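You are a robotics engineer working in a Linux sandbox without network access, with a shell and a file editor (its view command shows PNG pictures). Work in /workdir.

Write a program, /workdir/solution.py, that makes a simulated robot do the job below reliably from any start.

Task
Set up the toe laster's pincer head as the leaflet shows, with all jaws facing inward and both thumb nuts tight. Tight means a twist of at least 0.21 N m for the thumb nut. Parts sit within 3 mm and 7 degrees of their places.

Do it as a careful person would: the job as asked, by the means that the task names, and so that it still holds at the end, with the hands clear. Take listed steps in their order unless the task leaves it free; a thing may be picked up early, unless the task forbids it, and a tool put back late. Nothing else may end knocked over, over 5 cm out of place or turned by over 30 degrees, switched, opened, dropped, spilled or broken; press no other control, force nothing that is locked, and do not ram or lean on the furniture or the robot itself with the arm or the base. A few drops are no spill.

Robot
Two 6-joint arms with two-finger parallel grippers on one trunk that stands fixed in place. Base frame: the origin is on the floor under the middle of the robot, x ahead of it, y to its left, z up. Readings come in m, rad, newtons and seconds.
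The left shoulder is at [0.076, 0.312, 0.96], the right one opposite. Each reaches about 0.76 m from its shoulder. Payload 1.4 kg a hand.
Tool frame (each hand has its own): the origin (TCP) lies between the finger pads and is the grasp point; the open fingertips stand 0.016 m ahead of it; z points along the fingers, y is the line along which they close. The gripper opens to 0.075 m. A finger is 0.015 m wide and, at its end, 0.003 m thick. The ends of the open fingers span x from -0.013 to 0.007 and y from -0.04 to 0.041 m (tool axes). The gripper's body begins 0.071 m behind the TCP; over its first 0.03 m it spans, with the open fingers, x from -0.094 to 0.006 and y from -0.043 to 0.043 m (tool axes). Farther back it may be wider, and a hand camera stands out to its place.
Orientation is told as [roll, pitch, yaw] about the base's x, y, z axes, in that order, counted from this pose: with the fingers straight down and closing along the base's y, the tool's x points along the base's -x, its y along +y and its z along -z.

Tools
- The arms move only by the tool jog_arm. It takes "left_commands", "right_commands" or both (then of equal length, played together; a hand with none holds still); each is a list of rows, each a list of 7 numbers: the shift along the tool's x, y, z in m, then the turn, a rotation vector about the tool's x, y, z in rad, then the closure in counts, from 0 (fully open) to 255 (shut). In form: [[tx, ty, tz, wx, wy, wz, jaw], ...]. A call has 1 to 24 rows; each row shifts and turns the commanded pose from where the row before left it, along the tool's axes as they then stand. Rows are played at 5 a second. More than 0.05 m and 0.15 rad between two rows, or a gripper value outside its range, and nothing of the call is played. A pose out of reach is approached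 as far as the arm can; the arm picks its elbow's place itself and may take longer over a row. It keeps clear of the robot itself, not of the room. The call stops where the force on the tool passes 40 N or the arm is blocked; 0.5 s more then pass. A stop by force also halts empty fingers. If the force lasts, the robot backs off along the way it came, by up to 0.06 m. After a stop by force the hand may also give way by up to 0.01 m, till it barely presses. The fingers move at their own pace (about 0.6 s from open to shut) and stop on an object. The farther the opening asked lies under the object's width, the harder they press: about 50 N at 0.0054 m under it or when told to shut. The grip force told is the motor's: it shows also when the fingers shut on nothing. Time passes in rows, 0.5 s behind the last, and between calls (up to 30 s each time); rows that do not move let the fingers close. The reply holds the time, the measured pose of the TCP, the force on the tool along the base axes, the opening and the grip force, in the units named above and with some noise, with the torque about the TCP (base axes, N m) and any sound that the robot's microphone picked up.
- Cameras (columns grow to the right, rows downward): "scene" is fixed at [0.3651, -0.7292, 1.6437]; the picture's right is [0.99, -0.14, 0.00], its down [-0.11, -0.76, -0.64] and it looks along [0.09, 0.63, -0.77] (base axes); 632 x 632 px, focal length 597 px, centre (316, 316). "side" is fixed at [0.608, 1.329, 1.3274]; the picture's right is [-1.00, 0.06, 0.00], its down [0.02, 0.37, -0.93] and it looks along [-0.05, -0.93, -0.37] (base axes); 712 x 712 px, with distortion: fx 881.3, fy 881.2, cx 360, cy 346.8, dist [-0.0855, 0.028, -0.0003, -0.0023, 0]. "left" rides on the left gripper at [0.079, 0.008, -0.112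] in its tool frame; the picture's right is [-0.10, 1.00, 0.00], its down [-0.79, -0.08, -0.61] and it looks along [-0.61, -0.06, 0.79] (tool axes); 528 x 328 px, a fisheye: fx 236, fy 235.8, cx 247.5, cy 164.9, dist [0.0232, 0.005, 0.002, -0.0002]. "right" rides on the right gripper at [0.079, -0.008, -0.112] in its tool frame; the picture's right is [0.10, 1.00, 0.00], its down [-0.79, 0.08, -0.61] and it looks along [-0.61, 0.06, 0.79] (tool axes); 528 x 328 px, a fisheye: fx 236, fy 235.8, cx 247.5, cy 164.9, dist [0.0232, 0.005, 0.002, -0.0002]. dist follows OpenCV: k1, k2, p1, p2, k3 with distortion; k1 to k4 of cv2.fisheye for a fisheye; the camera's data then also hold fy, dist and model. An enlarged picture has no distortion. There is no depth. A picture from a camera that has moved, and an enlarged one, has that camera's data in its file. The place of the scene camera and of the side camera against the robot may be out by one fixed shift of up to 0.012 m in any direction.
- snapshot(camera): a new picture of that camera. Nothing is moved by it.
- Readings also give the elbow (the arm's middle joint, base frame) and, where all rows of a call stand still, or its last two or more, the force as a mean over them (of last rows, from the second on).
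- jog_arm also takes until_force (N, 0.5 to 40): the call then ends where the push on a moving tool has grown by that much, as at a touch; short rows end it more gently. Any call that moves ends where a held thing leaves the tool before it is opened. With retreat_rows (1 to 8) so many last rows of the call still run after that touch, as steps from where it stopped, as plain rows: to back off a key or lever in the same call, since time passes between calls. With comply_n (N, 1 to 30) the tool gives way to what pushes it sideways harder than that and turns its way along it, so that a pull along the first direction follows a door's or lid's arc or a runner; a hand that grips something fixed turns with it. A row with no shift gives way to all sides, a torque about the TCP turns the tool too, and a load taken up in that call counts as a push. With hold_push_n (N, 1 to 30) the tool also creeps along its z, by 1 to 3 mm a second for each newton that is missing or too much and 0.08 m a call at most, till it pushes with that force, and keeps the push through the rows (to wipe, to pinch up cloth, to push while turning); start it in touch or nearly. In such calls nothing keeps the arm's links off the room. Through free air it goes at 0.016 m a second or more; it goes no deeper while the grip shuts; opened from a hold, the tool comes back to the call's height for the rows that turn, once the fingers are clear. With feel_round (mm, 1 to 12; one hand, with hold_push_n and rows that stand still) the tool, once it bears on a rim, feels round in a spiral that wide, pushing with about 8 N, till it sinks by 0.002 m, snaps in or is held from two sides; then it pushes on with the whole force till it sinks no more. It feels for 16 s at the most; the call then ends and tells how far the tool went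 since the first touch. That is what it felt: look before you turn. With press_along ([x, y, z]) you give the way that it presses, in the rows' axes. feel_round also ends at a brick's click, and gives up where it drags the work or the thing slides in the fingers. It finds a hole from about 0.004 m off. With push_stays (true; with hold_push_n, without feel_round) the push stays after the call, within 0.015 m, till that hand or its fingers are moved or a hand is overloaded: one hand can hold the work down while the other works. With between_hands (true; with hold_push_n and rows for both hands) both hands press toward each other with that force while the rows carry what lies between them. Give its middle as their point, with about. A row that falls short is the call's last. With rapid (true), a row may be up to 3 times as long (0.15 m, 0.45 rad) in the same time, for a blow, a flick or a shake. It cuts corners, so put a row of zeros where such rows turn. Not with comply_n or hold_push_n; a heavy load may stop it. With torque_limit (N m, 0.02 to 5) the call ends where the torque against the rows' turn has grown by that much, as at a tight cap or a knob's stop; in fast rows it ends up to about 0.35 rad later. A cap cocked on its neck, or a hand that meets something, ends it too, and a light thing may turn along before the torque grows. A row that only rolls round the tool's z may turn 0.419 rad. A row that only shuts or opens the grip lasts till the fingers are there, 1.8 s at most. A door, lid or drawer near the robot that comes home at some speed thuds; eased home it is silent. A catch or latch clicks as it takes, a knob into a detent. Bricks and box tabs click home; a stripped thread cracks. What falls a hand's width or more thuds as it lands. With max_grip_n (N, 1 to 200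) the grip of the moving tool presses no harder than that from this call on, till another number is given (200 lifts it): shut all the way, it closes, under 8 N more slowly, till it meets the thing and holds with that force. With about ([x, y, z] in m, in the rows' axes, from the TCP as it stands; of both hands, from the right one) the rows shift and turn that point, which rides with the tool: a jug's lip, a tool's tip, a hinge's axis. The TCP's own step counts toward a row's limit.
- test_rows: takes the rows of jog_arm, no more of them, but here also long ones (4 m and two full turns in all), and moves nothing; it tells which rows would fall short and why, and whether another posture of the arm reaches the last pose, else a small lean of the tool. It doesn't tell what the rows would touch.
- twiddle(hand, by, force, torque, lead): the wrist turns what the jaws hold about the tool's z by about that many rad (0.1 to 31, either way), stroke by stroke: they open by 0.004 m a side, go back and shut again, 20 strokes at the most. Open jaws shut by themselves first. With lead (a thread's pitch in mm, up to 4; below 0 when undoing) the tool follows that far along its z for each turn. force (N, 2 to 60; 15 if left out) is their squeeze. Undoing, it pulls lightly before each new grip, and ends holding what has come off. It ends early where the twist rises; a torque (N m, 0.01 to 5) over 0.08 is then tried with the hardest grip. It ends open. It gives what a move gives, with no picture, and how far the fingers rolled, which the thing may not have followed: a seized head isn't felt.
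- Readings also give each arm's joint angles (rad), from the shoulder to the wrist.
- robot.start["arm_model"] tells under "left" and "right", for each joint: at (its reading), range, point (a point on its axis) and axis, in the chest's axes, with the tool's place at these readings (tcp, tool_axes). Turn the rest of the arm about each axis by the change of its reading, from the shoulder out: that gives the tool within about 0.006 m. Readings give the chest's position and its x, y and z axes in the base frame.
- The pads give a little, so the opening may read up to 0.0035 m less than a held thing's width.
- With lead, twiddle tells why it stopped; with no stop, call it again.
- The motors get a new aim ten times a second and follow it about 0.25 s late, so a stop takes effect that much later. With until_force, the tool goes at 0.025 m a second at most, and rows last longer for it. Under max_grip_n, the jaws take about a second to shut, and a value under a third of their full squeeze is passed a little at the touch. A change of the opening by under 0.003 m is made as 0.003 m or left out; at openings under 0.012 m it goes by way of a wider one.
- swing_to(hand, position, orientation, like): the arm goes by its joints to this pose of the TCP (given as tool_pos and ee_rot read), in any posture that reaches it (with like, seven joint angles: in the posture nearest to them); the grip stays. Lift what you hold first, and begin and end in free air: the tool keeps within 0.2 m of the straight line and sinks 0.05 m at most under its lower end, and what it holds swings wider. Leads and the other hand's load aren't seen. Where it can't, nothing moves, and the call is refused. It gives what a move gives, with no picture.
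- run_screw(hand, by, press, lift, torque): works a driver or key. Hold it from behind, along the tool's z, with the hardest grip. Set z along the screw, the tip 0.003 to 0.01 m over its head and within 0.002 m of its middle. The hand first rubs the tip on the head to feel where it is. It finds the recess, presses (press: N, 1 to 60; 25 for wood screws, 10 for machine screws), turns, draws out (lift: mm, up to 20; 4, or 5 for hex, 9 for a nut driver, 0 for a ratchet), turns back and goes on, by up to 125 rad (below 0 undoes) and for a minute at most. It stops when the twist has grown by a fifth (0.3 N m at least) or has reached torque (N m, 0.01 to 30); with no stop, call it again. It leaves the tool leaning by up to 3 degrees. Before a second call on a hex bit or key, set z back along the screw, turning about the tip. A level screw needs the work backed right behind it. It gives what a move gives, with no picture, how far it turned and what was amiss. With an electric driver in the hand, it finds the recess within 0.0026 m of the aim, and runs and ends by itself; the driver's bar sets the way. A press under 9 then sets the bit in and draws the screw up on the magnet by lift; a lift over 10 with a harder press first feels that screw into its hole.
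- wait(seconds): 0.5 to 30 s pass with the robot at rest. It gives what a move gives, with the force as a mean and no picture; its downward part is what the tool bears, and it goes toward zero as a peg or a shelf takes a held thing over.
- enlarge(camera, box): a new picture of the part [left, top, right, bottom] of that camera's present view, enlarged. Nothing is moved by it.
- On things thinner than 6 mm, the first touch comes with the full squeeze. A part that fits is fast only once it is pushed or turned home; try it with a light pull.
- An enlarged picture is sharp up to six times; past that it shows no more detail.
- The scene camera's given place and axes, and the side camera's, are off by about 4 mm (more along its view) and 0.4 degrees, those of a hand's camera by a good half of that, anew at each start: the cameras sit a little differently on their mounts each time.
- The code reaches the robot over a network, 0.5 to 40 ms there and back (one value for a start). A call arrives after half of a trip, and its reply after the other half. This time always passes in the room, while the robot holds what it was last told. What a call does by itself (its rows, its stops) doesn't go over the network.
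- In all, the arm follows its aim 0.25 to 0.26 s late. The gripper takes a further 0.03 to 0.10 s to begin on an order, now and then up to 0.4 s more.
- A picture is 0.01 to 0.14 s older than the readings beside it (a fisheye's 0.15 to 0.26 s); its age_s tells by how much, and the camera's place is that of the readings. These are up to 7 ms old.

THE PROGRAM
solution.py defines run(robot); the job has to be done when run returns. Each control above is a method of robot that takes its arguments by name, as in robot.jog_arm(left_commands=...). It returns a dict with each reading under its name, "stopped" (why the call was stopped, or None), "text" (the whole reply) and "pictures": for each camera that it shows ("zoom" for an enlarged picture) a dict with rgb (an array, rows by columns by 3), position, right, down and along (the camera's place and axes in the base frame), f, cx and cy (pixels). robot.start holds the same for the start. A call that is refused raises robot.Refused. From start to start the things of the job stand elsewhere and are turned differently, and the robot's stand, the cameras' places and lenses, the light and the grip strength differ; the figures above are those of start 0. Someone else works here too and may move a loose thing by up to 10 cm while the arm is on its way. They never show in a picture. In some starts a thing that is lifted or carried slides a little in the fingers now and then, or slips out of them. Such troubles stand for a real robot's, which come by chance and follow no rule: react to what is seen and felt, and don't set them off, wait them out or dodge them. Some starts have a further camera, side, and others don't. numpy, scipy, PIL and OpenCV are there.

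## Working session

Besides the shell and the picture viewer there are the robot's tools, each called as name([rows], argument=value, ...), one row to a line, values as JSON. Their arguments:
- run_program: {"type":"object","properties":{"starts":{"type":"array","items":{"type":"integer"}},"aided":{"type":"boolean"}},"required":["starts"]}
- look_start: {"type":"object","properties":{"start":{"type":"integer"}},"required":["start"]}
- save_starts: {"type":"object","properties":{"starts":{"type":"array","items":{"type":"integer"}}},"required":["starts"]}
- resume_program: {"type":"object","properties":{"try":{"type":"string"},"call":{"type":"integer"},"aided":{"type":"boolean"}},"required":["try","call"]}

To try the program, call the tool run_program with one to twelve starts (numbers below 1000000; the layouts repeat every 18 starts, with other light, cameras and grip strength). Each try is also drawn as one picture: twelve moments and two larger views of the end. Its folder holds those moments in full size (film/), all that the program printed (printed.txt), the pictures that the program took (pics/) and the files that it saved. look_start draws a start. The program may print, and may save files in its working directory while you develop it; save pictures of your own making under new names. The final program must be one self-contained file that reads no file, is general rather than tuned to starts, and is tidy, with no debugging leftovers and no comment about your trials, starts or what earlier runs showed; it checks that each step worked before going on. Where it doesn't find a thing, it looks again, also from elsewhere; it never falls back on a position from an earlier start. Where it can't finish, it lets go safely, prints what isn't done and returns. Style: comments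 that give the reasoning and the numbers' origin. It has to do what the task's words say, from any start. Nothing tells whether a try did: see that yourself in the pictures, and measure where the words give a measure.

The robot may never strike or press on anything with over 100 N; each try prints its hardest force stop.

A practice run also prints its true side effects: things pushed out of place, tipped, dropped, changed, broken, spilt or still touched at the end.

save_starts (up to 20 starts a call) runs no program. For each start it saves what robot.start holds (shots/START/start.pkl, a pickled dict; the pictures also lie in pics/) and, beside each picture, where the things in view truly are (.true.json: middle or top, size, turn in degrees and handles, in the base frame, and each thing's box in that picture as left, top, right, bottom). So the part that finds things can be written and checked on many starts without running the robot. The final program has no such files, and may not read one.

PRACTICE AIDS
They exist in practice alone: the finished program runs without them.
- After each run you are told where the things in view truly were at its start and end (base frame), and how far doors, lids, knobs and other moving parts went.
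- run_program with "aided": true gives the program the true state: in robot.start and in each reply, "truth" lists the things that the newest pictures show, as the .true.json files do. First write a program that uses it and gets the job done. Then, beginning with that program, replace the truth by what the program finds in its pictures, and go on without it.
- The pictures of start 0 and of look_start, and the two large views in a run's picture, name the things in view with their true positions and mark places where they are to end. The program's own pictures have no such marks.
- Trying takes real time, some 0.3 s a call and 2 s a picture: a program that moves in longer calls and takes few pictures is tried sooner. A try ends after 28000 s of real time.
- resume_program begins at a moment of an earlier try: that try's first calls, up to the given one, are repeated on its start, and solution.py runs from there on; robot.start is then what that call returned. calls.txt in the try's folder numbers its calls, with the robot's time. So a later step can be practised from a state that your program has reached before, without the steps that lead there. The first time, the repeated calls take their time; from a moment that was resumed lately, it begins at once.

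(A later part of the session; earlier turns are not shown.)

```bash
cd /workdir; cat src/g_world.py; sed -n 298,308p src/h_job.py
```

```text
# ================================================================ seeing the bench

class FixedCamera:
    def __init__(self, robot, name):
        self.robot, self.name, self.lens = robot, name, robot.start['pictures'][name]
        self.pose = told_pose(self.lens)
        self.bench_colour, self.bench_samples = None, []

    def whole(self):
        h, w = self.lens['rgb'].shape[:2]
        return self.enlarged([0, 0, w, h])

    def look(self, point, radius):
        c, lens = apply(inv(self.pose), point), self.lens
        xy = c[:2] / max(c[2], 0.01)
        u, v = [lens['cx'], lens['cy']] + lens['f'] * xy * (1 + lens.get('dist', [0])[0] * xy @ xy)
        box = box_around(u, v, lens['f'] * radius / norm(c), lens)
        return box and self.enlarged(box)

    def enlarged(self, box):
        view = View(self.robot.enlarge(camera=self.name, box=box)['pictures']['zoom'], self.pose)
        view.camera = self
        return view


BENCH_CELLS = np.mgrid[0.16:0.8:0.025, -0.7:0.71:0.025, BENCH + 0.012:1].reshape(3, -1).T
UNKNOWN = BENCH + 0.085     # no loose part is taller: the height to keep to while some are not found
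ON_BENCH = leeway([20, 20, 0.7], [0.3, 0.3, 20])    # a thing that rests on the bench can only slide and turn
IN_SOCKET = leeway(1.5, 1.5)
FOUND = 0.45        # the score at which a thing counts as found where nothing was known of it
SURE = 0.22         # the score that bears it out where it was expected


class World:
    """What is known of the things on the bench, and the ways to find out more."""

    def __init__(self, robot):
        self.arms = [Arm(robot, side) for side in MIRROR]
        self.cameras = [FixedCamera(robot, name) for name in ('scene', 'side') if name in robot.start['pictures']]
        self.seats = leaflet_steps()
        self.things, self.head, self.leaflet = [], None, None
        self.leads = []     # (colour, place, weight): where a thing was last, or a patch that no shape has fitted
        self.unseen = np.ones(len(BENCH_CELLS))
        self.trodden = []   # where things have stood: there is bench between them

    def missing(self):
        wanted = [seat.kind for seat in self.seats] + [HOLDER] * 2
        return [kind for kind in dict.fromkeys(wanted) if sum(t.kind is kind for t in self.things) < wanted.count(kind)]

    def forget(self, thing):
        self.things.remove(thing)
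        self.leads.append((thing.kind.colour, np.r_[thing.middle[:2], BENCH + 0.015], 2))
        self.unseen = np.maximum(self.unseen, 0.1 + ramp(norm((BENCH_CELLS - thing.middle)[:, :2]), 0.25, 0.08))

    def ground(self):
        """The outline of what is surely bench."""
        self.trodden = np.vstack([*self.trodden] + [apply(T, solid.corners)[:, :2] for solid, T in self.solids()])
        self.trodden = self.trodden[ConvexHull(self.trodden).vertices]
        return self.trodden

    def solids(self, but=None):
        held = [arm.load for arm in self.arms]
        return [(t.kind.solid, t.pose) for t in self.things if t is not but and t not in held]

    def screens(self, view, but=None):
        """All known solids that show in the picture."""
        solids = self.solids(but) + [(TRUNK, np.eye(4))]
        for arm in self.arms:
            solids += arm.hand(arm.tool) if view.camera is arm else arm.body(arm.joints)
            if arm.load not in (None, but):
                solids.append((arm.load.kind.solid, arm.tool @ arm.grip))
        eye, axis = view.pose[:3, 3], view.rays(view.size / 2)
        field = np.arccos((view.rays(view.size * [[0, 0], [0, 1], [1, 0], [1, 1]]) @ axis).min())

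        def shows(solid, T):
            to = apply(T, solid.middle) - eye
            return norm(to) < solid.radius or np.arccos(unit(to) @ axis) < field + np.arcsin(solid.radius / norm(to))
        return [pair for pair in solids if shows(*pair)]

    def learn_bench_colour(self, view):
        """From the bare bench round the head."""
        P = apply(self.head.pose, np.mgrid[-0.2:0.15:0.015, -0.45:0.45:0.015, 0:1].reshape(3, -1).T)
        P = P[view.within(view.project(P))]
        P = P[~hidden(P + MM * EZ, view.pose[:3, 3], self.screens(view))]
        u, v = view.project(P).astype(int).T
        view.camera.bench_samples += list(np.log(view.soft[v, u] + 8))
        if view.camera.bench_samples:
            view.camera.bench_colour = np.median(view.camera.bench_samples, 0)

    @staticmethod
    def paint(view, colour):
        """How much each pixel has the colour. Exposure, shade and glare differ from place to place, so
        pixels are told against the bench within some 50 mm of them."""
        if not view.paints:
            tone = np.log(view.soft + 8) - view.camera.bench_colour.astype(np.float32)
            r, g, b = np.moveaxis(tone[4::8, 4::8], -1, 0)
            bench = np.exp(-0.5 * (((r - g) / 0.06) ** 2 + ((g - b) / 0.06) ** 2 + (g / 0.4) ** 2))
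            spread = min(0.05 * view.scale(view.on_level(view.size / 2, BENCH)) / 8, 25)
            near = cv2.GaussianBlur(np.dstack([r * bench, g * bench, b * bench, bench]), (0, 0), spread)
            r, g, b = np.moveaxis(tone - cv2.resize(near[..., :3] / (near[..., 3:] + 0.01), tuple(view.size)), -1, 0)
            view.paints['tones'] = r - g, g - b, g
        if colour not in view.paints:
            view.paints[colour] = COLOURS[colour](*view.paints['tones']).astype(np.float32)
        return view.paints[colour]

    def judge(self, view, kind, fit, screens):
        """Scores a fit from 0 to 1 by its edges, by the colour within it, and by the lack of it round it."""
        middle, eye = apply(fit.pose, kind.solid.middle), view.pose[:3, 3]
        shape = view.silhouette(kind.solid, fit.pose, painted_only=True)
        width = max(3, int(4 * MM * view.scale(middle)))
        swollen = cv2.dilate(shape.astype(np.uint8), np.ones((2 * width + 1,) * 2, np.uint8))
        rim = swollen > view.silhouette(kind.solid, fit.pose)
        shares = []
        for mask in (shape, rim):
            v, u = np.nonzero(mask)
            v, u = v[::len(v) // 300 + 1], u[::len(u) // 300 + 1]
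            seen = ~hidden(eye + view.rays(np.c_[u, v]) * norm(middle - eye), eye, screens)
            shares.append(self.paint(view, kind.colour)[v, u][seen].sum() / (seen.sum() + 10))
        fit.kind, fit.fill = kind, shares[0] - shares[1]
        fit.score = fit.match * fit.points / (fit.points + 15) * (0.35 + 0.65 * ramp(fit.fill, 0, 0.6))
        return fit

    def spot(self, view, kind, poses, reach, but=None, prior=ON_BENCH, keep=4):
        """The best fit of the kind in the picture, within `reach` mm of any of these poses."""
        screens, fits = self.screens(view, but), [Fit(poses[0])]
        for T in search(view, kind.solid, poses, reach, self.paint(view, kind.colour), screens, keep):
            fits.append(self.judge(view, kind, refine(view, kind.solid, T, prior, screens, reach=4), screens))
        return max(fits, key=lambda fit: fit.score)

    # ---- the fixtures

    def find_head(self, camera):
        """Its blue paint gives it away: no other patch of that size on the bench has it."""
        view = camera.whole()
        r, g, b = np.moveaxis(np.log(view.soft + 4), -1, 0)
        blue = (ramp(b - r, 0.3, 0.6) * ramp(b - g, 0.1, 0.25)).astype(np.float32)
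        grid = np.moveaxis(np.mgrid[0.15:0.9:0.005, -0.6:0.6:0.005, 0:1][..., 0], 0, -1) + (BENCH + 0.012) * EZ
        uv = view.project(grid).astype(np.float32)
        share = cv2.blur(cv2.remap(blue, uv[..., 0], uv[..., 1], cv2.INTER_LINEAR), (52, 52))
        at = grid[np.unravel_index(share.argmax(), share.shape)] * [1, 1, 0] + BENCH * EZ
        screens = self.screens(view)
        poses = search(view, HEAD.solid, [frame(rot_z(a * DEG), at) for a in range(-30, 31, 5)], 60, blue, screens, 2)
        return max([refine(view, HEAD.solid, T, leeway([20, 20, 5], [0.5, 0.5, 5]), screens, 10) for T in poses]
                   + [Fit(frame(None, at))], key=lambda fit: fit.match)

    def sight_head(self, view, shift, turn):
        """The head as this picture has it, taken to be within so many mm and degrees of where it is known."""
        screens, T = self.screens(view, self.head), self.head.pose
        poses = [T]
        if shift > 5:
            eye, axis = view.pose[:3, 3], view.pose[:3, 2]
            rolls = np.arange(-(turn // 2), turn // 2 + 1) * 2 * DEG
            poses = search(view, HEAD.solid, [nudged(T, np.r_[0, 0, 0, axis * a], eye) for a in rolls], shift,
                           None, screens, 2, on_level=False) or poses
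            poses = [refine(view, HEAD.solid, P, leeway(shift, turn), screens, 14).pose for P in poses]
        return max((refine(view, HEAD.solid, P, leeway(shift, turn), screens, 3) for P in poses), key=lambda fit: fit.match)

    def anchor(self, camera):
        """Sets a fixed camera's place right by the head, so that it and the arms agree."""
        view = camera.look(self.head.middle, 0.2)
        fit = view and self.sight_head(view, 20, 0.5)
        if fit and fit.match > 0.35:
            camera.pose = self.head.pose @ inv(fit.pose) @ camera.pose
        self.learn_bench_colour(camera.whole())

    def sight_leaflet(self, camera):
        """It stands somewhere behind the head and faces the robot. Tells whether this camera sees it."""
        view, best = camera.whole(), Fit(np.eye(4))
        self.learn_bench_colour(view)
        if camera.bench_colour is None:
            return False
        screens = self.screens(view, self.leaflet)
        poses = [self.head.pose @ level(x, 0, 0, turn) for x in (200, 330) for turn in range(-24, 25, 4)]
        for T in search(view, LEAFLET.solid, poses, 200, self.paint(view, 'white'), screens):
            for reach in (25, 8):
                fit = refine(view, LEAFLET.solid, T, leeway([40, 40, 4], [0.5, 0.5, 5]), screens, reach)
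                T = fit.pose
            best = max(best, self.judge(view, LEAFLET, fit, screens), key=lambda fit: fit.score)
        if best.score > FOUND:
            self.leaflet.pose = best.pose
        return best.score > FOUND

    # ---- loose things

    def sight(self, camera, thing, all_turns=False):
        """The thing as that camera has it, if it is about where it was known to be. all_turns: it may also
        have been taken for turned otherwise, as a pincer's front for its back."""
        kind = thing.kind
        view = camera.look(thing.middle, kind.solid.radius + 0.02)
        if view is None:
            return Fit(thing.pose)

        def turned(turns):
            return [nudged(thing.pose, np.r_[0, 0, 0, 0, 0, a * DEG], thing.middle) for a in turns]
        prior = leeway([20, 20, 2.5], [1, 1, 20]) if abs(thing.pose[2, 2]) > 0.995 else leeway(4, 4)
        fit = self.spot(view, kind, turned((0, -7, 7)), 14, thing, prior)
        if len(kind.alike) > 2:
            fit.pose = fit.pose @ level(0, 0, 0, heading(inv(fit.pose) @ thing.pose) / DEG)
        elif all_turns:
            other = self.spot(view, kind, turned(range(20, 341, 10)), 14, thing, prior)
            fit = other if other.score > 1.1 * fit.score else fit
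        return fit

    def in_plain_view(self, camera, thing):
        """Would most of the thing show to that fixed camera, if it were there?"""
        view = camera.look(thing.middle, thing.kind.solid.radius + 0.02)
        if view is None:
            return False
        shown, whole = (view.edge_points(thing.kind.solid, thing.pose, s)[0] for s in (self.screens(view, thing), ()))
        return len(shown) > 0.7 * len(whole)

    def patches(self, view, kinds):
        """Pixels in the middle of the patches that could be one of these kinds, the likeliest first."""
        colour = kinds[0].colour
        paint = self.paint(view, colour).copy()
        if colour == 'wood':
            paint = np.maximum(paint, 0.6 * self.paint(view, 'black'))     # a holder is half hidden by its pincers
        familiar = self.paint(view, 'bench') > 0.5
        for solid, T in self.screens(view):
            mask, known = view.silhouette(solid, T), COLOUR_OF.get(solid)
            familiar |= mask & (known is not None)
            # The robot and the leaflet have all kinds of colours; grey steel passes for cream or wood.
            if known in (None, 'white', colour) or (known == 'blue' and colour == 'wood'):
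                paint[cv2.dilate(mask.astype(np.uint8), np.ones((5, 5), np.uint8)) > 0] = 0
        solid_paint = cv2.morphologyEx((paint > 0.4).astype(np.uint8), cv2.MORPH_OPEN, np.ones((3, 3), np.uint8))
        count, labels, stats, middles = cv2.connectedComponentsWithStats(solid_paint)
        strength = np.bincount(labels.ravel(), paint.ravel(), count) / stats[:, 4].clip(1)
        ranked = []
        for k in range(1, count):
            at = view.on_level(middles[k], BENCH + 0.015)
            area = stats[k, 4] / view.scale(at) ** 2
            likeness = strength[k] * max(min(area / kind.patch_area, kind.patch_area / area) for kind in kinds)
            # The floor and the next bench have such colours too; this bench is told by what lies round the patch.
            ring = np.round(middles[k] + arc(1, 1, 0, 6, 24) * (np.sqrt(stats[k, 4]) + 0.015 * view.scale(at))).astype(int)
            ring = ring[view.within(ring, 0)]
            if likeness > 0.06 and 0.12 < at[0] < 0.9 and abs(at[1]) < 0.8 and familiar[ring[:, 1], ring[:, 0]].sum() > 7:
                ranked.append((likeness, middles[k]))
        return [uv for _, uv in sorted(ranked, key=lambda pair: -pair[0])]

    def identify(self, view, kind, poses, ray, relief, prior, keep):
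        """The best fit of a kind whose colour lies on that line of sight. Each of the poses is slid along
        that line till it rests on what is there."""
        if not len(poses):
            return Fit(np.eye(4))
        poses, skin = np.array(poses), kind.solid.skin(7)
        line = view.pose[:3, 3] + np.arange(0.05, 3, 0.002)[:, None] * ray
        poses[:, :3, 3] = line[np.argmax(relief.over(line) < 0.012)] - poses[:, :3, :3] @ kind.patch_middle
        for _ in range(3):
            gaps = np.percentile(relief.over(apply(poses, skin)), 2, axis=1)
            poses[:, :3, 3] -= gaps[:, None] * ray / ray[2]
        return self.spot(view, kind, list(poses), 4 + 600 * kind.solid.radius, prior=prior, keep=keep)

    def could_rest(self, fit):
        """Does it lie on something, and if it is not flat on the bench, is there something to lean on?"""
        P, relief = apply(fit.pose, fit.kind.solid.skin(4)), Relief(self.solids())
        lowest = np.percentile(relief.over(P), 1)
        flat = max(T[2, :3] @ fit.pose[2, :3] for T in fit.kind.rests) > np.cos(7 * DEG) and abs(P[:, 2].min() - BENCH) < 4 * MM
        return flat or (-12 * MM < lowest < 4 * MM and P[:, 2].min() < UNKNOWN + 0.02
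                        and not Relief(self.solids(), 0).clear(P, (6, 5)))

    def examine(self, view, kinds, ray):
        """Which of the kinds lies on that line of sight, and how? Most things stand upright on the bench.
        Only a hand camera is near enough to tell the height of one that doesn't, by its size."""
        bench, relief, loose = Relief([]), Relief(self.solids()), leeway(6, 10)
        trials = [(lambda kind: kind.turned(kind.rests[:1], 6 if kind.solid.radius > 0.07 else 15), bench, ON_BENCH, 5),
                  (lambda kind: kind.turned(kind.rests[1:], 6 if kind.solid.radius > 0.07 else 15), bench, ON_BENCH, 5)]
        if view.camera in self.arms:
            trials += [(lambda kind: kind.turned(kind.rests, 15), relief, loose, 6),
                       (lambda kind: kind.askew, relief, loose, 16)]
        best = Fit(np.eye(4))
        for poses, ground, prior, keep in trials:
            for kind in kinds if best.score < 0.62 else ():
                fit = self.identify(view, kind, poses(kind), ray, ground, prior, keep)
                if prior is loose and fit.score:
                    fit = self.spot(view, kind, [fit.pose], 1, prior=loose)
                # Freedom to tilt makes any fit a little better, so it has to win clearly.
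                if fit.score > best.score * (1.1 if prior is loose else 1) and self.could_rest(fit):
                    best = fit
        return best

    def scan(self, view):
        """Looks closely at the patches in the picture that have the colour of a missing thing."""
        for colour in ('wood', 'green', 'cream', 'red', 'yellow', 'black'):
            if colour == 'black':
                self.scan_holders(view.camera)
            tried = []
            # From afar, a black patch is best taken for a pincer in a holder while one of those is missing.
            while len(tried) < 3 and not (colour == 'black' and HOLDER in self.missing() and view.camera not in self.arms):
                kinds = [kind for kind in self.missing() if kind.colour == colour]
                patches = [uv for uv in (kinds and self.patches(view, kinds)) if all(norm(uv - t) > 4 for t in tried)]
                if not patches:
                    break
                at = view.on_level(patches[0], BENCH + 0.015)
                close = view.camera.look(at, 1.5 * max(kind.solid.radius for kind in kinds) + 0.01)
                fit = self.examine(close, kinds, view.rays(patches[0])) if close else Fit(np.eye(4))
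                if fit.score > FOUND and (view.camera in self.arms or fit.pose[2, 2] > 0.99 or fit.kind is PLATE):
                    self.things.append(Thing(fit.kind, fit.pose))
                else:
                    tried.append(patches[0])
                    self.leads.append((colour, at, 0.3 + 3 * fit.score))
        shown = view.within(view.project(BENCH_CELLS), 20) & ~hidden(BENCH_CELLS, view.pose[:3, 3], self.screens(view))
        self.unseen[shown] *= 0.2

    def likeliest_place(self):
        """Where to look next for what is missing: at a lead, or on bench that no picture has shown."""
        colours = [kind.colour for kind in self.missing()]
        self.leads = sorted((lead for lead in self.leads if lead[0] in colours), key=lambda lead: lead[2])
        # Parts are laid out round the head, where the arms reach.
        reach = np.min([norm((BENCH_CELLS - shoulder(side))[:, :2]) for side in MIRROR], 0)
        odds = self.unseen * ramp(reach, 0.72, 0.55) * (Relief(self.solids()).over(BENCH_CELLS) > 0)
        odds *= ramp(norm(BENCH_CELLS - self.head.middle), 0.62, 0.2)
        around = np.exp(-norm(BENCH_CELLS[:, None] - BENCH_CELLS) ** 2 / 0.06 ** 2) @ odds * (odds > 0.3 * odds.max())
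        if self.leads and self.leads[-1][2] > min(around.max() / 4, 0.9):
            at = self.leads[-1][1]
            self.leads = [lead for lead in self.leads if norm(lead[1] - at) > 0.05]
            return at
        self.unseen[around.argmax()] *= 0.2
        return BENCH_CELLS[around.argmax()]

    def scan_holders(self, camera):
        """The side pincers stand in a row, one behind the other, so their patches tell little; their
        shape is tried all along the holders' middle lines."""
        for holder in [t for t in self.things if t.kind is HOLDER]:
            view = SIDE in self.missing() and camera.look(holder.middle + 0.03 * EZ, 0.11)
            while view and SIDE in self.missing():
                poses = [holder.pose @ level(0, y, IN_HOLDER, turn) for y in range(-80, 81, 5) for turn in (0, 180)]
                poses = [T for T in poses if all(norm((t.pose - T)[:2, 3]) > 0.025 for t in self.things if t.kind is SIDE)]
                fit = self.spot(view, SIDE, poses, 2, prior=IN_SOCKET, keep=6)
                if fit.score < 0.9 * FOUND:
                    break
                self.things.append(Thing(SIDE, fit.pose))
        # Shutting squares the part up between the pads.
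        grip, pinch = inv(arm.tool) @ thing.pose, apply(move.grip, (0, 0, 0.008))
        square = Rotation.from_matrix(swing_onto(grip[:3, :3] @ move.grip[:3, 1], EY)).as_rotvec()
        arm.grip = nudged(grip, np.r_[0, -apply(grip, pinch)[1], 0, square], apply(grip, pinch))
        arm.load, arm.held_width = thing, move.width
        if not arm.line(shifted(arm.tool, LIFT * EZ)):
            raise Setback(f'the {kind.name} did not come up')
        if apply(thing.pose, kind.solid.corners)[:, 0].min() < TRUNK.corners[:, 0].max() + 10 * MM:
            arm.line(shifted(arm.tool, 10 * MM * EX))       # or it would scrape up along the trunk

    def sight_load(self, arm):
```

```bash
cd /workdir; cat src/c_vision.py src/e_kit.py
```

```text
# ================================================================ pictures

class View:
    """An undistorted picture, and the camera's pose in the base frame (z along the view)."""

    def __init__(self, picture, pose=None):
        self.rgb = picture['rgb']
        self.f = picture['f']
        self.centre = np.array([picture['cx'], picture['cy']]) - 0.5    # pixel 0 spans 0 to 1
        self.size = np.array(self.rgb.shape[1::-1])
        self.pose = told_pose(picture) if pose is None else pose
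        self.soft = cv2.GaussianBlur(self.rgb.astype(np.float32), (0, 0), 0.9)
        self.maps, self.paints = {}, {}

    def project(self, P):
        C = apply(inv(self.pose), P)
        return C[..., :2] / np.maximum(C[..., 2:], 0.01) * self.f + self.centre

    def within(self, uv, margin=5):
        return (uv > margin).all(-1) & (uv < self.size - 1 - margin).all(-1)

    def scale(self, p):
        """Pixels to the metre at that point."""
        return self.f / max((p - self.pose[:3, 3]) @ self.pose[:3, 2], 0.03)

    def rays(self, uv):
        xy = (np.asarray(uv) - self.centre) / self.f
        return unit(np.concatenate([xy, np.ones(xy.shape[:-1] + (1,))], -1)) @ self.pose[:3, :3].T

    def on_level(self, uv, z):
        d = self.rays(uv)
        return self.pose[:3, 3] + d * (z - self.pose[2, 3]) / np.minimum(d[..., 2:], -0.05)

    def edge_points(self, solid, T, screens=(), every=1):
        """The solid's edge points that show in this picture, past the screening (solid, pose) pairs:
        their places on the solid, their pixels, the edge's normal there, and whether it is the outline
        of a painted face (the normal then points outward)."""
        eye = self.pose[:3, 3]
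        k, P, out = solid.seen_from(apply(inv(T), eye), every)
        W = apply(T, P)
        uv = self.project(W)
        along = self.project(apply(T, P + 0.1 * MM * solid.along[k])) - uv
        # An edge that points at the camera has no direction in the picture.
        ok = self.within(uv) & (norm(along) > 0.025 * MM * self.scale(apply(T, solid.middle)))
        ok[ok] = ~hidden(W[ok] + 0.5 * MM * unit(eye - W[ok]), eye, screens)
        n = unit(along)[:, ::-1] * [-1, 1]
        outward = ((self.project(apply(T, P + 0.1 * MM * out)) - uv) * n).sum(1)
        n[outward < 0] *= -1
        return P[ok], uv[ok], n[ok], (solid.painted[k] & (outward != 0))[ok]

    def steps_across(self, uv, n, reach):
        """Along each normal, +-reach pixels: how much each pixel looks like an edge, and the edge's place."""
        s = np.arange(-reach - 1, reach + 2, dtype=np.float32)
        line = uv[:, None] + s[:, None] * n[:, None]
        rows = 0
        for aside in (-2, 0, 2):
            X = (line + aside * (n[:, None, ::-1] * [-1, 1])).astype(np.float32)
            rows = rows + cv2.remap(self.soft, X[..., 0], X[..., 1], cv2.INTER_LINEAR, None, cv2.BORDER_REPLICATE) / 3
        rise = (rows[:, 2:] - rows[:, :-2]) / 2
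        g = norm(rise)
        a, b, c = g[:, :-2], g[:, 1:-1], g[:, 2:]
        peak = (b > a) & (b >= c)
        place = s[2:-2] + np.where(peak, 0.5 * (a - c) / (a - 2 * b + c - 1e-9), 0)
        # Contrast is told against the brightness, so that it holds in any light; 3 % a pixel is half an edge.
        contrast = peak * norm(rise / (rows[:, 1:-1] + 25))[:, 1:-1]
        leading = contrast / (contrast.max(1, keepdims=True) + 1e-9)
        return contrast ** 2 / (contrast ** 2 + 0.03 ** 2) * (0.5 + 0.5 * leading), place

    def silhouette(self, solid, T, painted_only=False):
        mask = np.zeros(self.size[::-1], np.uint8)
        for prism in solid.prisms:
            if prism.painted or not painted_only:
                uv = np.round(self.project(apply(T, prism.corners)).clip(-5000, 5000)).astype(np.int32)
                if prism.convex:
                    cv2.fillConvexPoly(mask, cv2.convexHull(uv), 1)
                    continue
                low, high = np.split(uv, 2)
                for face in [low, high, *np.stack([low, high, np.roll(high, 1, 0), np.roll(low, 1, 0)], 1)]:
                    cv2.fillPoly(mask, [face], 1)
        return mask > 0

    def edge_maps(self, shrink):
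        """Eight shrunken pictures of how much each pixel looks like an edge, one for each direction."""
        if shrink not in self.maps:
            small = cv2.resize(np.log(self.soft + 25), None, fx=1 / shrink, fy=1 / shrink, interpolation=cv2.INTER_AREA)
            gx, gy = cv2.Sobel(small, cv2.CV_32F, 1, 0) / 8, cv2.Sobel(small, cv2.CV_32F, 0, 1) / 8
            g = np.array([norm(gx * np.cos(a) + gy * np.sin(a)) for a in np.arange(8) * np.pi / 8], np.float32)
            g = np.maximum(g - np.roll(g, 4, 0), 0) ** 2
            self.maps[shrink] = np.array([cv2.GaussianBlur(e, (0, 0), 0.8) for e in g / (g + 0.05 ** 2)])
        return self.maps[shrink]


def hidden(P, eye, screens):
    """Which of the points the (solid, pose) pairs hide from the eye."""
    hit = np.zeros(len(P), bool)
    for solid, T in screens:
        back = inv(T)
        hit[~hit] = solid.blocks(apply(back, P[~hit]), apply(back, eye))
    return hit


def told_pose(picture):
    u, _, v = np.linalg.svd(np.array([picture['right'], picture['down'], picture['along']]).T)
    return frame(u @ v, picture['position'])


def box_around(u, v, half, lens):
    """The box to enlarge, or None if its middle is not in the picture."""
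    h, w = lens['rgb'].shape[:2]
    half = max(half, 28)    # more than some six times enlarged, a picture shows no more
    if 0 < u < w and 0 < v < h:
        return [int(max(u - half, 0)), int(max(v - half, 0)), int(min(u + half, w)), int(min(v + half, h))]
    return None


class Fit:
    """A pose found in pictures. match: the share of the shape's edges that the pictures bear out.
    weight: the information that they gave on (shift, turn) about the solid's middle, in base axes."""

    def __init__(self, pose, match=0.0, points=0, weight=None):
        self.pose, self.match, self.points, self.weight = pose, match, points, weight
        self.kind, self.score, self.fill = None, 0.0, 0.0


def leeway(shift, turn, axes=np.eye(3), lever=np.zeros(3)):
    """The information in 'within so many mm along, and degrees about, these axes', where the turn is
    about a point that lies at `lever` from the solid's middle."""
    J = np.block([[axes.T, axes.T @ np.cross(lever, np.eye(3))], [np.zeros((3, 3)), axes.T]])
    return J.T / np.r_[np.multiply(shift, MM * np.ones(3)), np.multiply(turn, DEG * np.ones(3))] ** 2 @ J


def refine(view, solid, T, prior, screens, reach=2.0):
    """Draws the pose T onto the edges in the picture, from up to `reach` mm away; the prior holds it back."""
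    first = T
    for share in (1, 0.6, 0.3, 0):
        P, uv, n, _ = view.edge_points(solid, T, screens)
        if len(P) < 12:
            return Fit(T)
        px = int(np.clip(share * reach * MM * view.scale(apply(T, solid.middle)), 4, 30))
        strength, place = view.steps_across(uv, n, px)
        for narrow in (2, 2.5, 3, 4):
            middle, W, sigma = apply(T, solid.middle), apply(T, P), max(px / narrow, 1.2)
            now = ((view.project(W) - uv) * n).sum(1)
            vote = strength * np.exp(-0.5 * ((place - now[:, None]) / sigma) ** 2)
            best = np.arange(len(P)), vote.argmax(1)
            w = vote[best] / (vote.sum(1) + 0.15) * strength[best]
            C = apply(inv(view.pose), W)
            g = (np.c_[n, -(n * C[:, :2] / C[:, 2:]).sum(1)] * view.f / C[:, 2:]) @ view.pose[:3, :3].T
            J = np.c_[g, np.cross(W - middle, g)]
            # Points along one edge err together: about eight of them count as one measurement.
            Jw = J.T * w / sigma ** 2 / 8
            step = np.linalg.solve(Jw @ J + prior, Jw @ (place[best] - now) + prior @ gap(first, T, solid.middle))
            T = nudged(T, step, middle)
    # A straight line in the picture fits the long sides of anything, so the edges of the direction that
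    # fares worst count as much again as a third of all.
    match, facing = vote[best], (n @ arc(1, 1, 0, 0.75 * np.pi, 4).T) ** 4 + 0.02
    return Fit(T, 0.75 * match.mean() + 0.25 * (match @ facing / facing.sum(0)).min(), len(P), Jw @ J)


def search(view, solid, poses, reach, paint=None, screens=(), keep=4, on_level=True):
    """Slides each pose over the picture by up to `reach` mm, and gives the best few where they fit best.
    paint: a picture of how much each pixel has the solid's colour."""
    scale = view.scale(apply(poses[0], solid.middle))
    shrink = int(np.clip(round(max(solid.radius, reach * MM) * scale / 40), 1, 6))
    r = int(reach * MM * scale / shrink) + 1
    maps = view.edge_maps(shrink)
    if paint is not None:
        # The outline of a painted face also counts where the colour ends in its direction.
        small = cv2.GaussianBlur(cv2.resize(paint, maps.shape[:0:-1], interpolation=cv2.INTER_AREA), (0, 0), 1)
        gx, gy = cv2.Sobel(small, cv2.CV_32F, 1, 0) / 3, cv2.Sobel(small, cv2.CV_32F, 0, 1) / 3
        ends = [-gx * np.cos(a) - gy * np.sin(a) for a in np.arange(16) * np.pi / 8]
        maps = np.concatenate([maps, 0.5 * np.tile(maps, (2, 1, 1)) + np.array(ends, np.float32)])
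    windows = sliding_window_view(np.pad(maps, ((0, 0), (r + 1, r + 1), (r + 1, r + 1)), constant_values=0.1),
                                  (2 * r + 1, 2 * r + 1), (1, 2))
    ranked = []
    for T in poses:
        _, uv, n, painted = view.edge_points(solid, T, screens, max(1, len(solid.P) // 400))
        if len(uv) < 10:
            continue
        way = np.round(np.arctan2(n[:, 1], n[:, 0]) * 8 / np.pi).astype(int)
        layer = np.where(painted & (paint is not None), 8 + way % 16, way % 8)
        x, y = np.round((uv + 0.5) / shrink - 0.5).astype(int).T + 1
        # The few extra points in the count keep a shape of which little shows from winning by luck.
        score = windows[layer, y, x].sum(0) / (len(x) + 10)
        dy, dx = np.unravel_index(score.argmax(), score.shape)
        middle = apply(T, solid.middle)
        to = view.project(middle) + shrink * np.array([dx - r, dy - r])
        if on_level:
            T = shifted(T, view.on_level(to, middle[2]) - middle)
        else:
            eye = view.pose[:3, 3]
            turn = swing_onto(middle - eye, view.rays(to))
            T = frame(turn, eye - turn @ eye) @ T
        ranked.append((score.max(), T))
    return [T for _, T in sorted(ranked, key=lambda e: -e[0])[:keep]]


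# ================================================================ kinds of things

def ramp(x, zero, one):
    return np.clip((x - zero) / (one - zero), 0, 1)


# How much a pixel has a thing's colour, told against the bench so that a camera's cast drops out:
# a is the logarithm of red over green, b of green over blue, and light of the brightness.
COLOURS = {
    'red': lambda a, b, light: ramp(a, 0.2, 0.45) * ramp(b, 0.25, 0.05),
    'yellow': lambda a, b, light: ramp(b, 0.15, 0.4) * ramp(a, -0.4, -0.25),
    'green': lambda a, b, light: ramp(a, -0.2, -0.35) * ramp(b, -0.25, -0.1),
    'cream': lambda a, b, light: (ramp(light, 0.15, 0.35) * ramp(a, 0, -0.06) * ramp(a, -0.3, -0.2)
                                  * ramp(b - 1.7 * a, -0.05, 0.05)),
    'wood': lambda a, b, light: ramp(a + b, 0.04, 0.11) * ramp(a + b, 0.4, 0.28) * ramp(light, -0.15, 0),
    'black': lambda a, b, light: ramp(light, -0.3, -0.6) * ramp(a, -0.4, -0.25) * ramp(b, 0.25, 0.1) * ramp(a + b, -0.8, -0.6),
    'white': lambda a, b, light: ramp(light, 0.1, 0.4) * ramp(b, -0.03, -0.12),
    'bench': lambda a, b, light: ramp(np.hypot(a, b), 0.1, 0.06),
    'blue': lambda a, b, light: ramp(a + b, -0.6, -0.9) * ramp(b, -0.3, -0.5),
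}


class Kind:
    """pinches: where two opposite faces can be gripped, as (middle, axis, width in mm, dislike).
    turns: in how many turns about its z it looks and fits alike. weight: in N."""

    def __init__(self, name, solid, colour, weight=0, pinches=(), turns=1):
        self.name, self.solid, self.colour = name, solid, colour
        self.weight, self.centre = weight, solid.skin(2).mean(0) if weight else None
        self.alike = np.array([level(0, 0, 0, 360 * k / turns) for k in range(turns)])
        self.grips = Grips(solid, pinches, (1,) if turns % 2 == 0 else (1, -1)) if pinches else None
        self.rests = resting_poses(solid) if pinches else [np.eye(4)]
        painted = np.vstack([p.corners for p in solid.prisms if p.painted])
        self.patch_middle = (painted.min(0) + painted.max(0)) / 2
        self.patch_area = ConvexHull(painted).area / 4      # the mean shadow of a convex body
        # All attitudes, some 20 degrees apart; a spiral spreads a hundred evenly over the sphere.
        up, around = np.linspace(0.99, -0.99, 100), 2.4 * np.arange(100)
        if turns > 2:
            up, around = np.cos(np.arange(10, 180, 12) * DEG), 0
        ups = np.c_[np.sqrt(1 - up ** 2) * np.cos(around), np.sqrt(1 - up ** 2) * np.sin(around), up]
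        self.askew = self.turned([frame(swing_onto(u, EZ)) for u in ups], 20) if pinches else []

    def turned(self, rests, step):
        """These poses in all turns about the vertical that differ, `step` degrees apart."""
        return [level(0, 0, 0, turn) @ T for T in rests
                for turn in np.arange(0, 360 / (len(self.alike) if abs(T[2, 2]) > 0.999 else 1), step)]


def resting_poses(solid):
    """The ways a solid can lie on a level top at height zero, upright first."""
    weight = solid.skin(2).mean(0)
    hull, poses, downs = ConvexHull(solid.corners), [np.eye(4)], [-EZ]
    planes = hull.equations
    for plane in planes[np.argsort(-(planes[:, :3] @ weight + planes[:, 3]))]:
        foot = weight - (plane[:3] @ weight + plane[3]) * plane[:3]
        if (planes[:, :3] @ foot + planes[:, 3]).max() < 1e-6 and (np.array(downs) @ plane[:3]).max() < np.cos(40 * DEG):
            downs.append(plane[:3])
            R = swing_onto(plane[:3], -EZ)
            poses.append(frame(R, [*(-R @ weight)[:2], -plane[3]]))
    return poses


SHAKY = 3      # the dislike of a grip by two edges: it will do to get a thing out of a corner, but not to seat it


class Grips:
    """All the ways to hold a solid: the tool's pose in its frame, the opening, and a dislike."""

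    def __init__(self, solid, pinches, senses):
        # Where on the pads (tool x and z) the pinch lies. The nearer to their end at z = 16 mm, the less
        # of them bears; only their very corners reach a flat thing on the bench at a slant.
        spots = [(-1, 2, 0), (-1, 8, 0.25), (0.5, 13, 0.7)]
        if np.ptp(solid.corners[:, 2]) < 18 * MM:
            spots += [(4.5, 14, 0.9), (-3.5, 14, 0.9)]
        skin, rows = solid.skin(2), []
        heights, backs = np.array(FINGER)[::-1, :2].T * MM
        for middle, axis, width, dislike in pinches:
            middle, axis = np.array(middle) * MM, unit(np.array(axis, float))
            down = unit(axis[2] * axis - EZ) if abs(axis[2]) < 0.9 else EX
            for y in np.outer(senses, axis):
                for pitch in np.arange(0, 360, 10) * DEG:
                    R = rot(y * pitch) @ np.array([np.cross(y, down), y, down]).T
                    for across, ahead, shallow in spots:
                        T = frame(R, middle - R @ np.array([across, 0, ahead]) * MM)
                        px, py, pz = apply(inv(T), skin).T
                        between = (pz < 18 * MM) & (px < 10 * MM) & (px > np.interp(pz, heights, backs) - 2 * MM)
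                        palm = (pz < -50 * MM) & (px < 14 * MM) & (px > -101 * MM) & (abs(py) < 47 * MM)
                        camera = (pz < -100 * MM) & (px < 110 * MM) & (abs(py) < 26 * MM)
                        if abs(py[between]).max() < (width / 2 + 1.5) * MM and not (palm | camera).any():
                            rows.append((T, width * MM, dislike + shallow))
        self.poses, self.widths, self.dislikes = (np.array(column) for column in zip(*rows))
        self.in_hand = np.zeros(len(rows), bool)

    def and_also(self, pose, width):
        more = copy.copy(self)
        more.poses, more.widths = np.vstack([self.poses, [pose]]), np.r_[self.widths, width]
        more.dislikes, more.in_hand = np.r_[self.dislikes, self.dislikes[self.widths == width].min()], np.r_[self.in_hand, True]
        return more


def pincer_kind(name, width, colour):
    lean = 21.5 * DEG   # the mean of the jaws' front and back faces
    return Kind(name, pincer_solid(width - 0.2), colour, 1.0,
                [((5, 0, 59), EY, width, 0), ((-1, 0, 59), EY, width, 0.3), ((0, 0, 38), EY, 16, 0.3),
                 ((0, 0, 38), EX, 17.6, 0.4), ((3.7, 0, 57), (np.cos(lean), 0, -np.sin(lean)), 17.5, 0.8)]
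                + [((7.3, 0, 65), (21.5, s * width, 0), np.hypot(21.5, width), SHAKY) for s in (1, -1)])


HEAD = Kind('head', head_solid(), 'blue')
LEAFLET = Kind('leaflet', leaflet_solid(), 'white')
TOE = pincer_kind('toe pincer', 26, 'red')
CORNER = pincer_kind('corner pincer', 20, 'yellow')
SIDE = pincer_kind('side pincer', 16, 'black')
PINCERS = TOE, CORNER, SIDE
PAD = Kind('insole pad', pad_solid(), 'cream', 0.6,
           [((-8, 0, 10), EY, 47.5, 0), ((-8, 0, 14), EY, 47.5, 0.2), ((-24, 0, 13), EY, 46.5, 0.4),
            ((10, 0, 15), EY, 46.7, 0.6), ((14, 0, 10), EZ, 20, 0)])
GUIDE = Kind('last guide', guide_solid(), 'yellow', 0.8,
             [((-2, 0, 24), EY, 54, 0), ((0, 0, 13), EX, 28, 0.2), ((0, 0, 10), EZ, 20, 0.5)])
PLATE = Kind('wiper plate', plate_solid(), 'green', 2.7,
             [((26, -8, 5), EY, 48, 0), ((112.5, -35.9, 5), (0.626, 0.78, 0), 50.3, 0.2)])
NUT = Kind('thumb nut', nut_solid(), 'yellow', 0.5, [((0, 0, 10.5), EY, 29.6, 0)], turns=72)
HOLDER = Kind('pincer holder', holder_solid(), 'wood', turns=2)
COLOUR_OF = {kind.solid: kind.colour for kind in (HEAD, LEAFLET, TOE, CORNER, SIDE, PAD, GUIDE, PLATE, NUT, HOLDER)}
IN_HOLDER = 6       # mm from the bench to the foot of a pincer in a holder


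class Seat:
    """A part's place in the head's frame. Heights over it, in mm: depth, where the part first touches;
    entered, under which it has surely gone in; stands, where it is left when let go."""

    def __init__(self, kind, pose, depth, entered, stands=0):
        self.kind, self.pose = kind, pose
        self.depth, self.entered, self.stands = depth * MM, entered * MM, stands * MM
        self.thing, self.tight = None, False

    @property
    def done(self):
        return self.thing is not None and (self.tight or self.kind is not NUT)

    def goal(self, head):
        """Where the part is to be let go."""
        return shifted(head @ self.pose, self.stands * EZ)

    def holds(self, pose):
        """Is that pose within the task's 3 mm and 7 degrees, less what the camera may err by? A nut may
        be anywhere along its stud until it is tight."""
        miss = min((gap(pose, self.pose @ turn, self.kind.solid.middle) for turn in self.kind.alike), key=lambda m: norm(m[3:]))
        if self.kind is NUT:
            miss[2], miss[5] = miss[2] if self.tight else max(miss[2] - self.stands, 0), 0
        return norm(miss[:3]) < 2.2 * MM and norm(miss[3:]) < 5.5 * DEG


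def leaflet_steps():
    pincers = [Seat(kind, level(x, y, 12, turn + 180), 18, 13)
               for kind, (x, y, turn) in zip([TOE] + [CORNER] * 2 + [SIDE] * 4, SOCKETS)]
    turned_over = frame(np.diag([1.0, -1, -1]), (0, 0, 10 * MM))
    # A plate meets its stud at 19 mm and its pin at 13; a nut goes 2 mm onto the stud before the thread bites.
    return (pincers + [Seat(PAD, level(-4, 0, 50), 13, 9), Seat(GUIDE, level(-95, 0, 40), 13, 9),
                       Seat(PLATE, level(-38, 112, 88), 19, 9), Seat(PLATE, level(-38, -112, 88) @ turned_over, 19, 9)]
            + [Seat(NUT, level(-38, y, 98), 9, 8, 7) for y in (112, -112)])


class Thing:
    def __init__(self, kind, pose):
        self.kind, self.pose, self.seat = kind, pose, None

    @property
    def middle(self):
        return apply(self.pose, self.kind.solid.middle)
```

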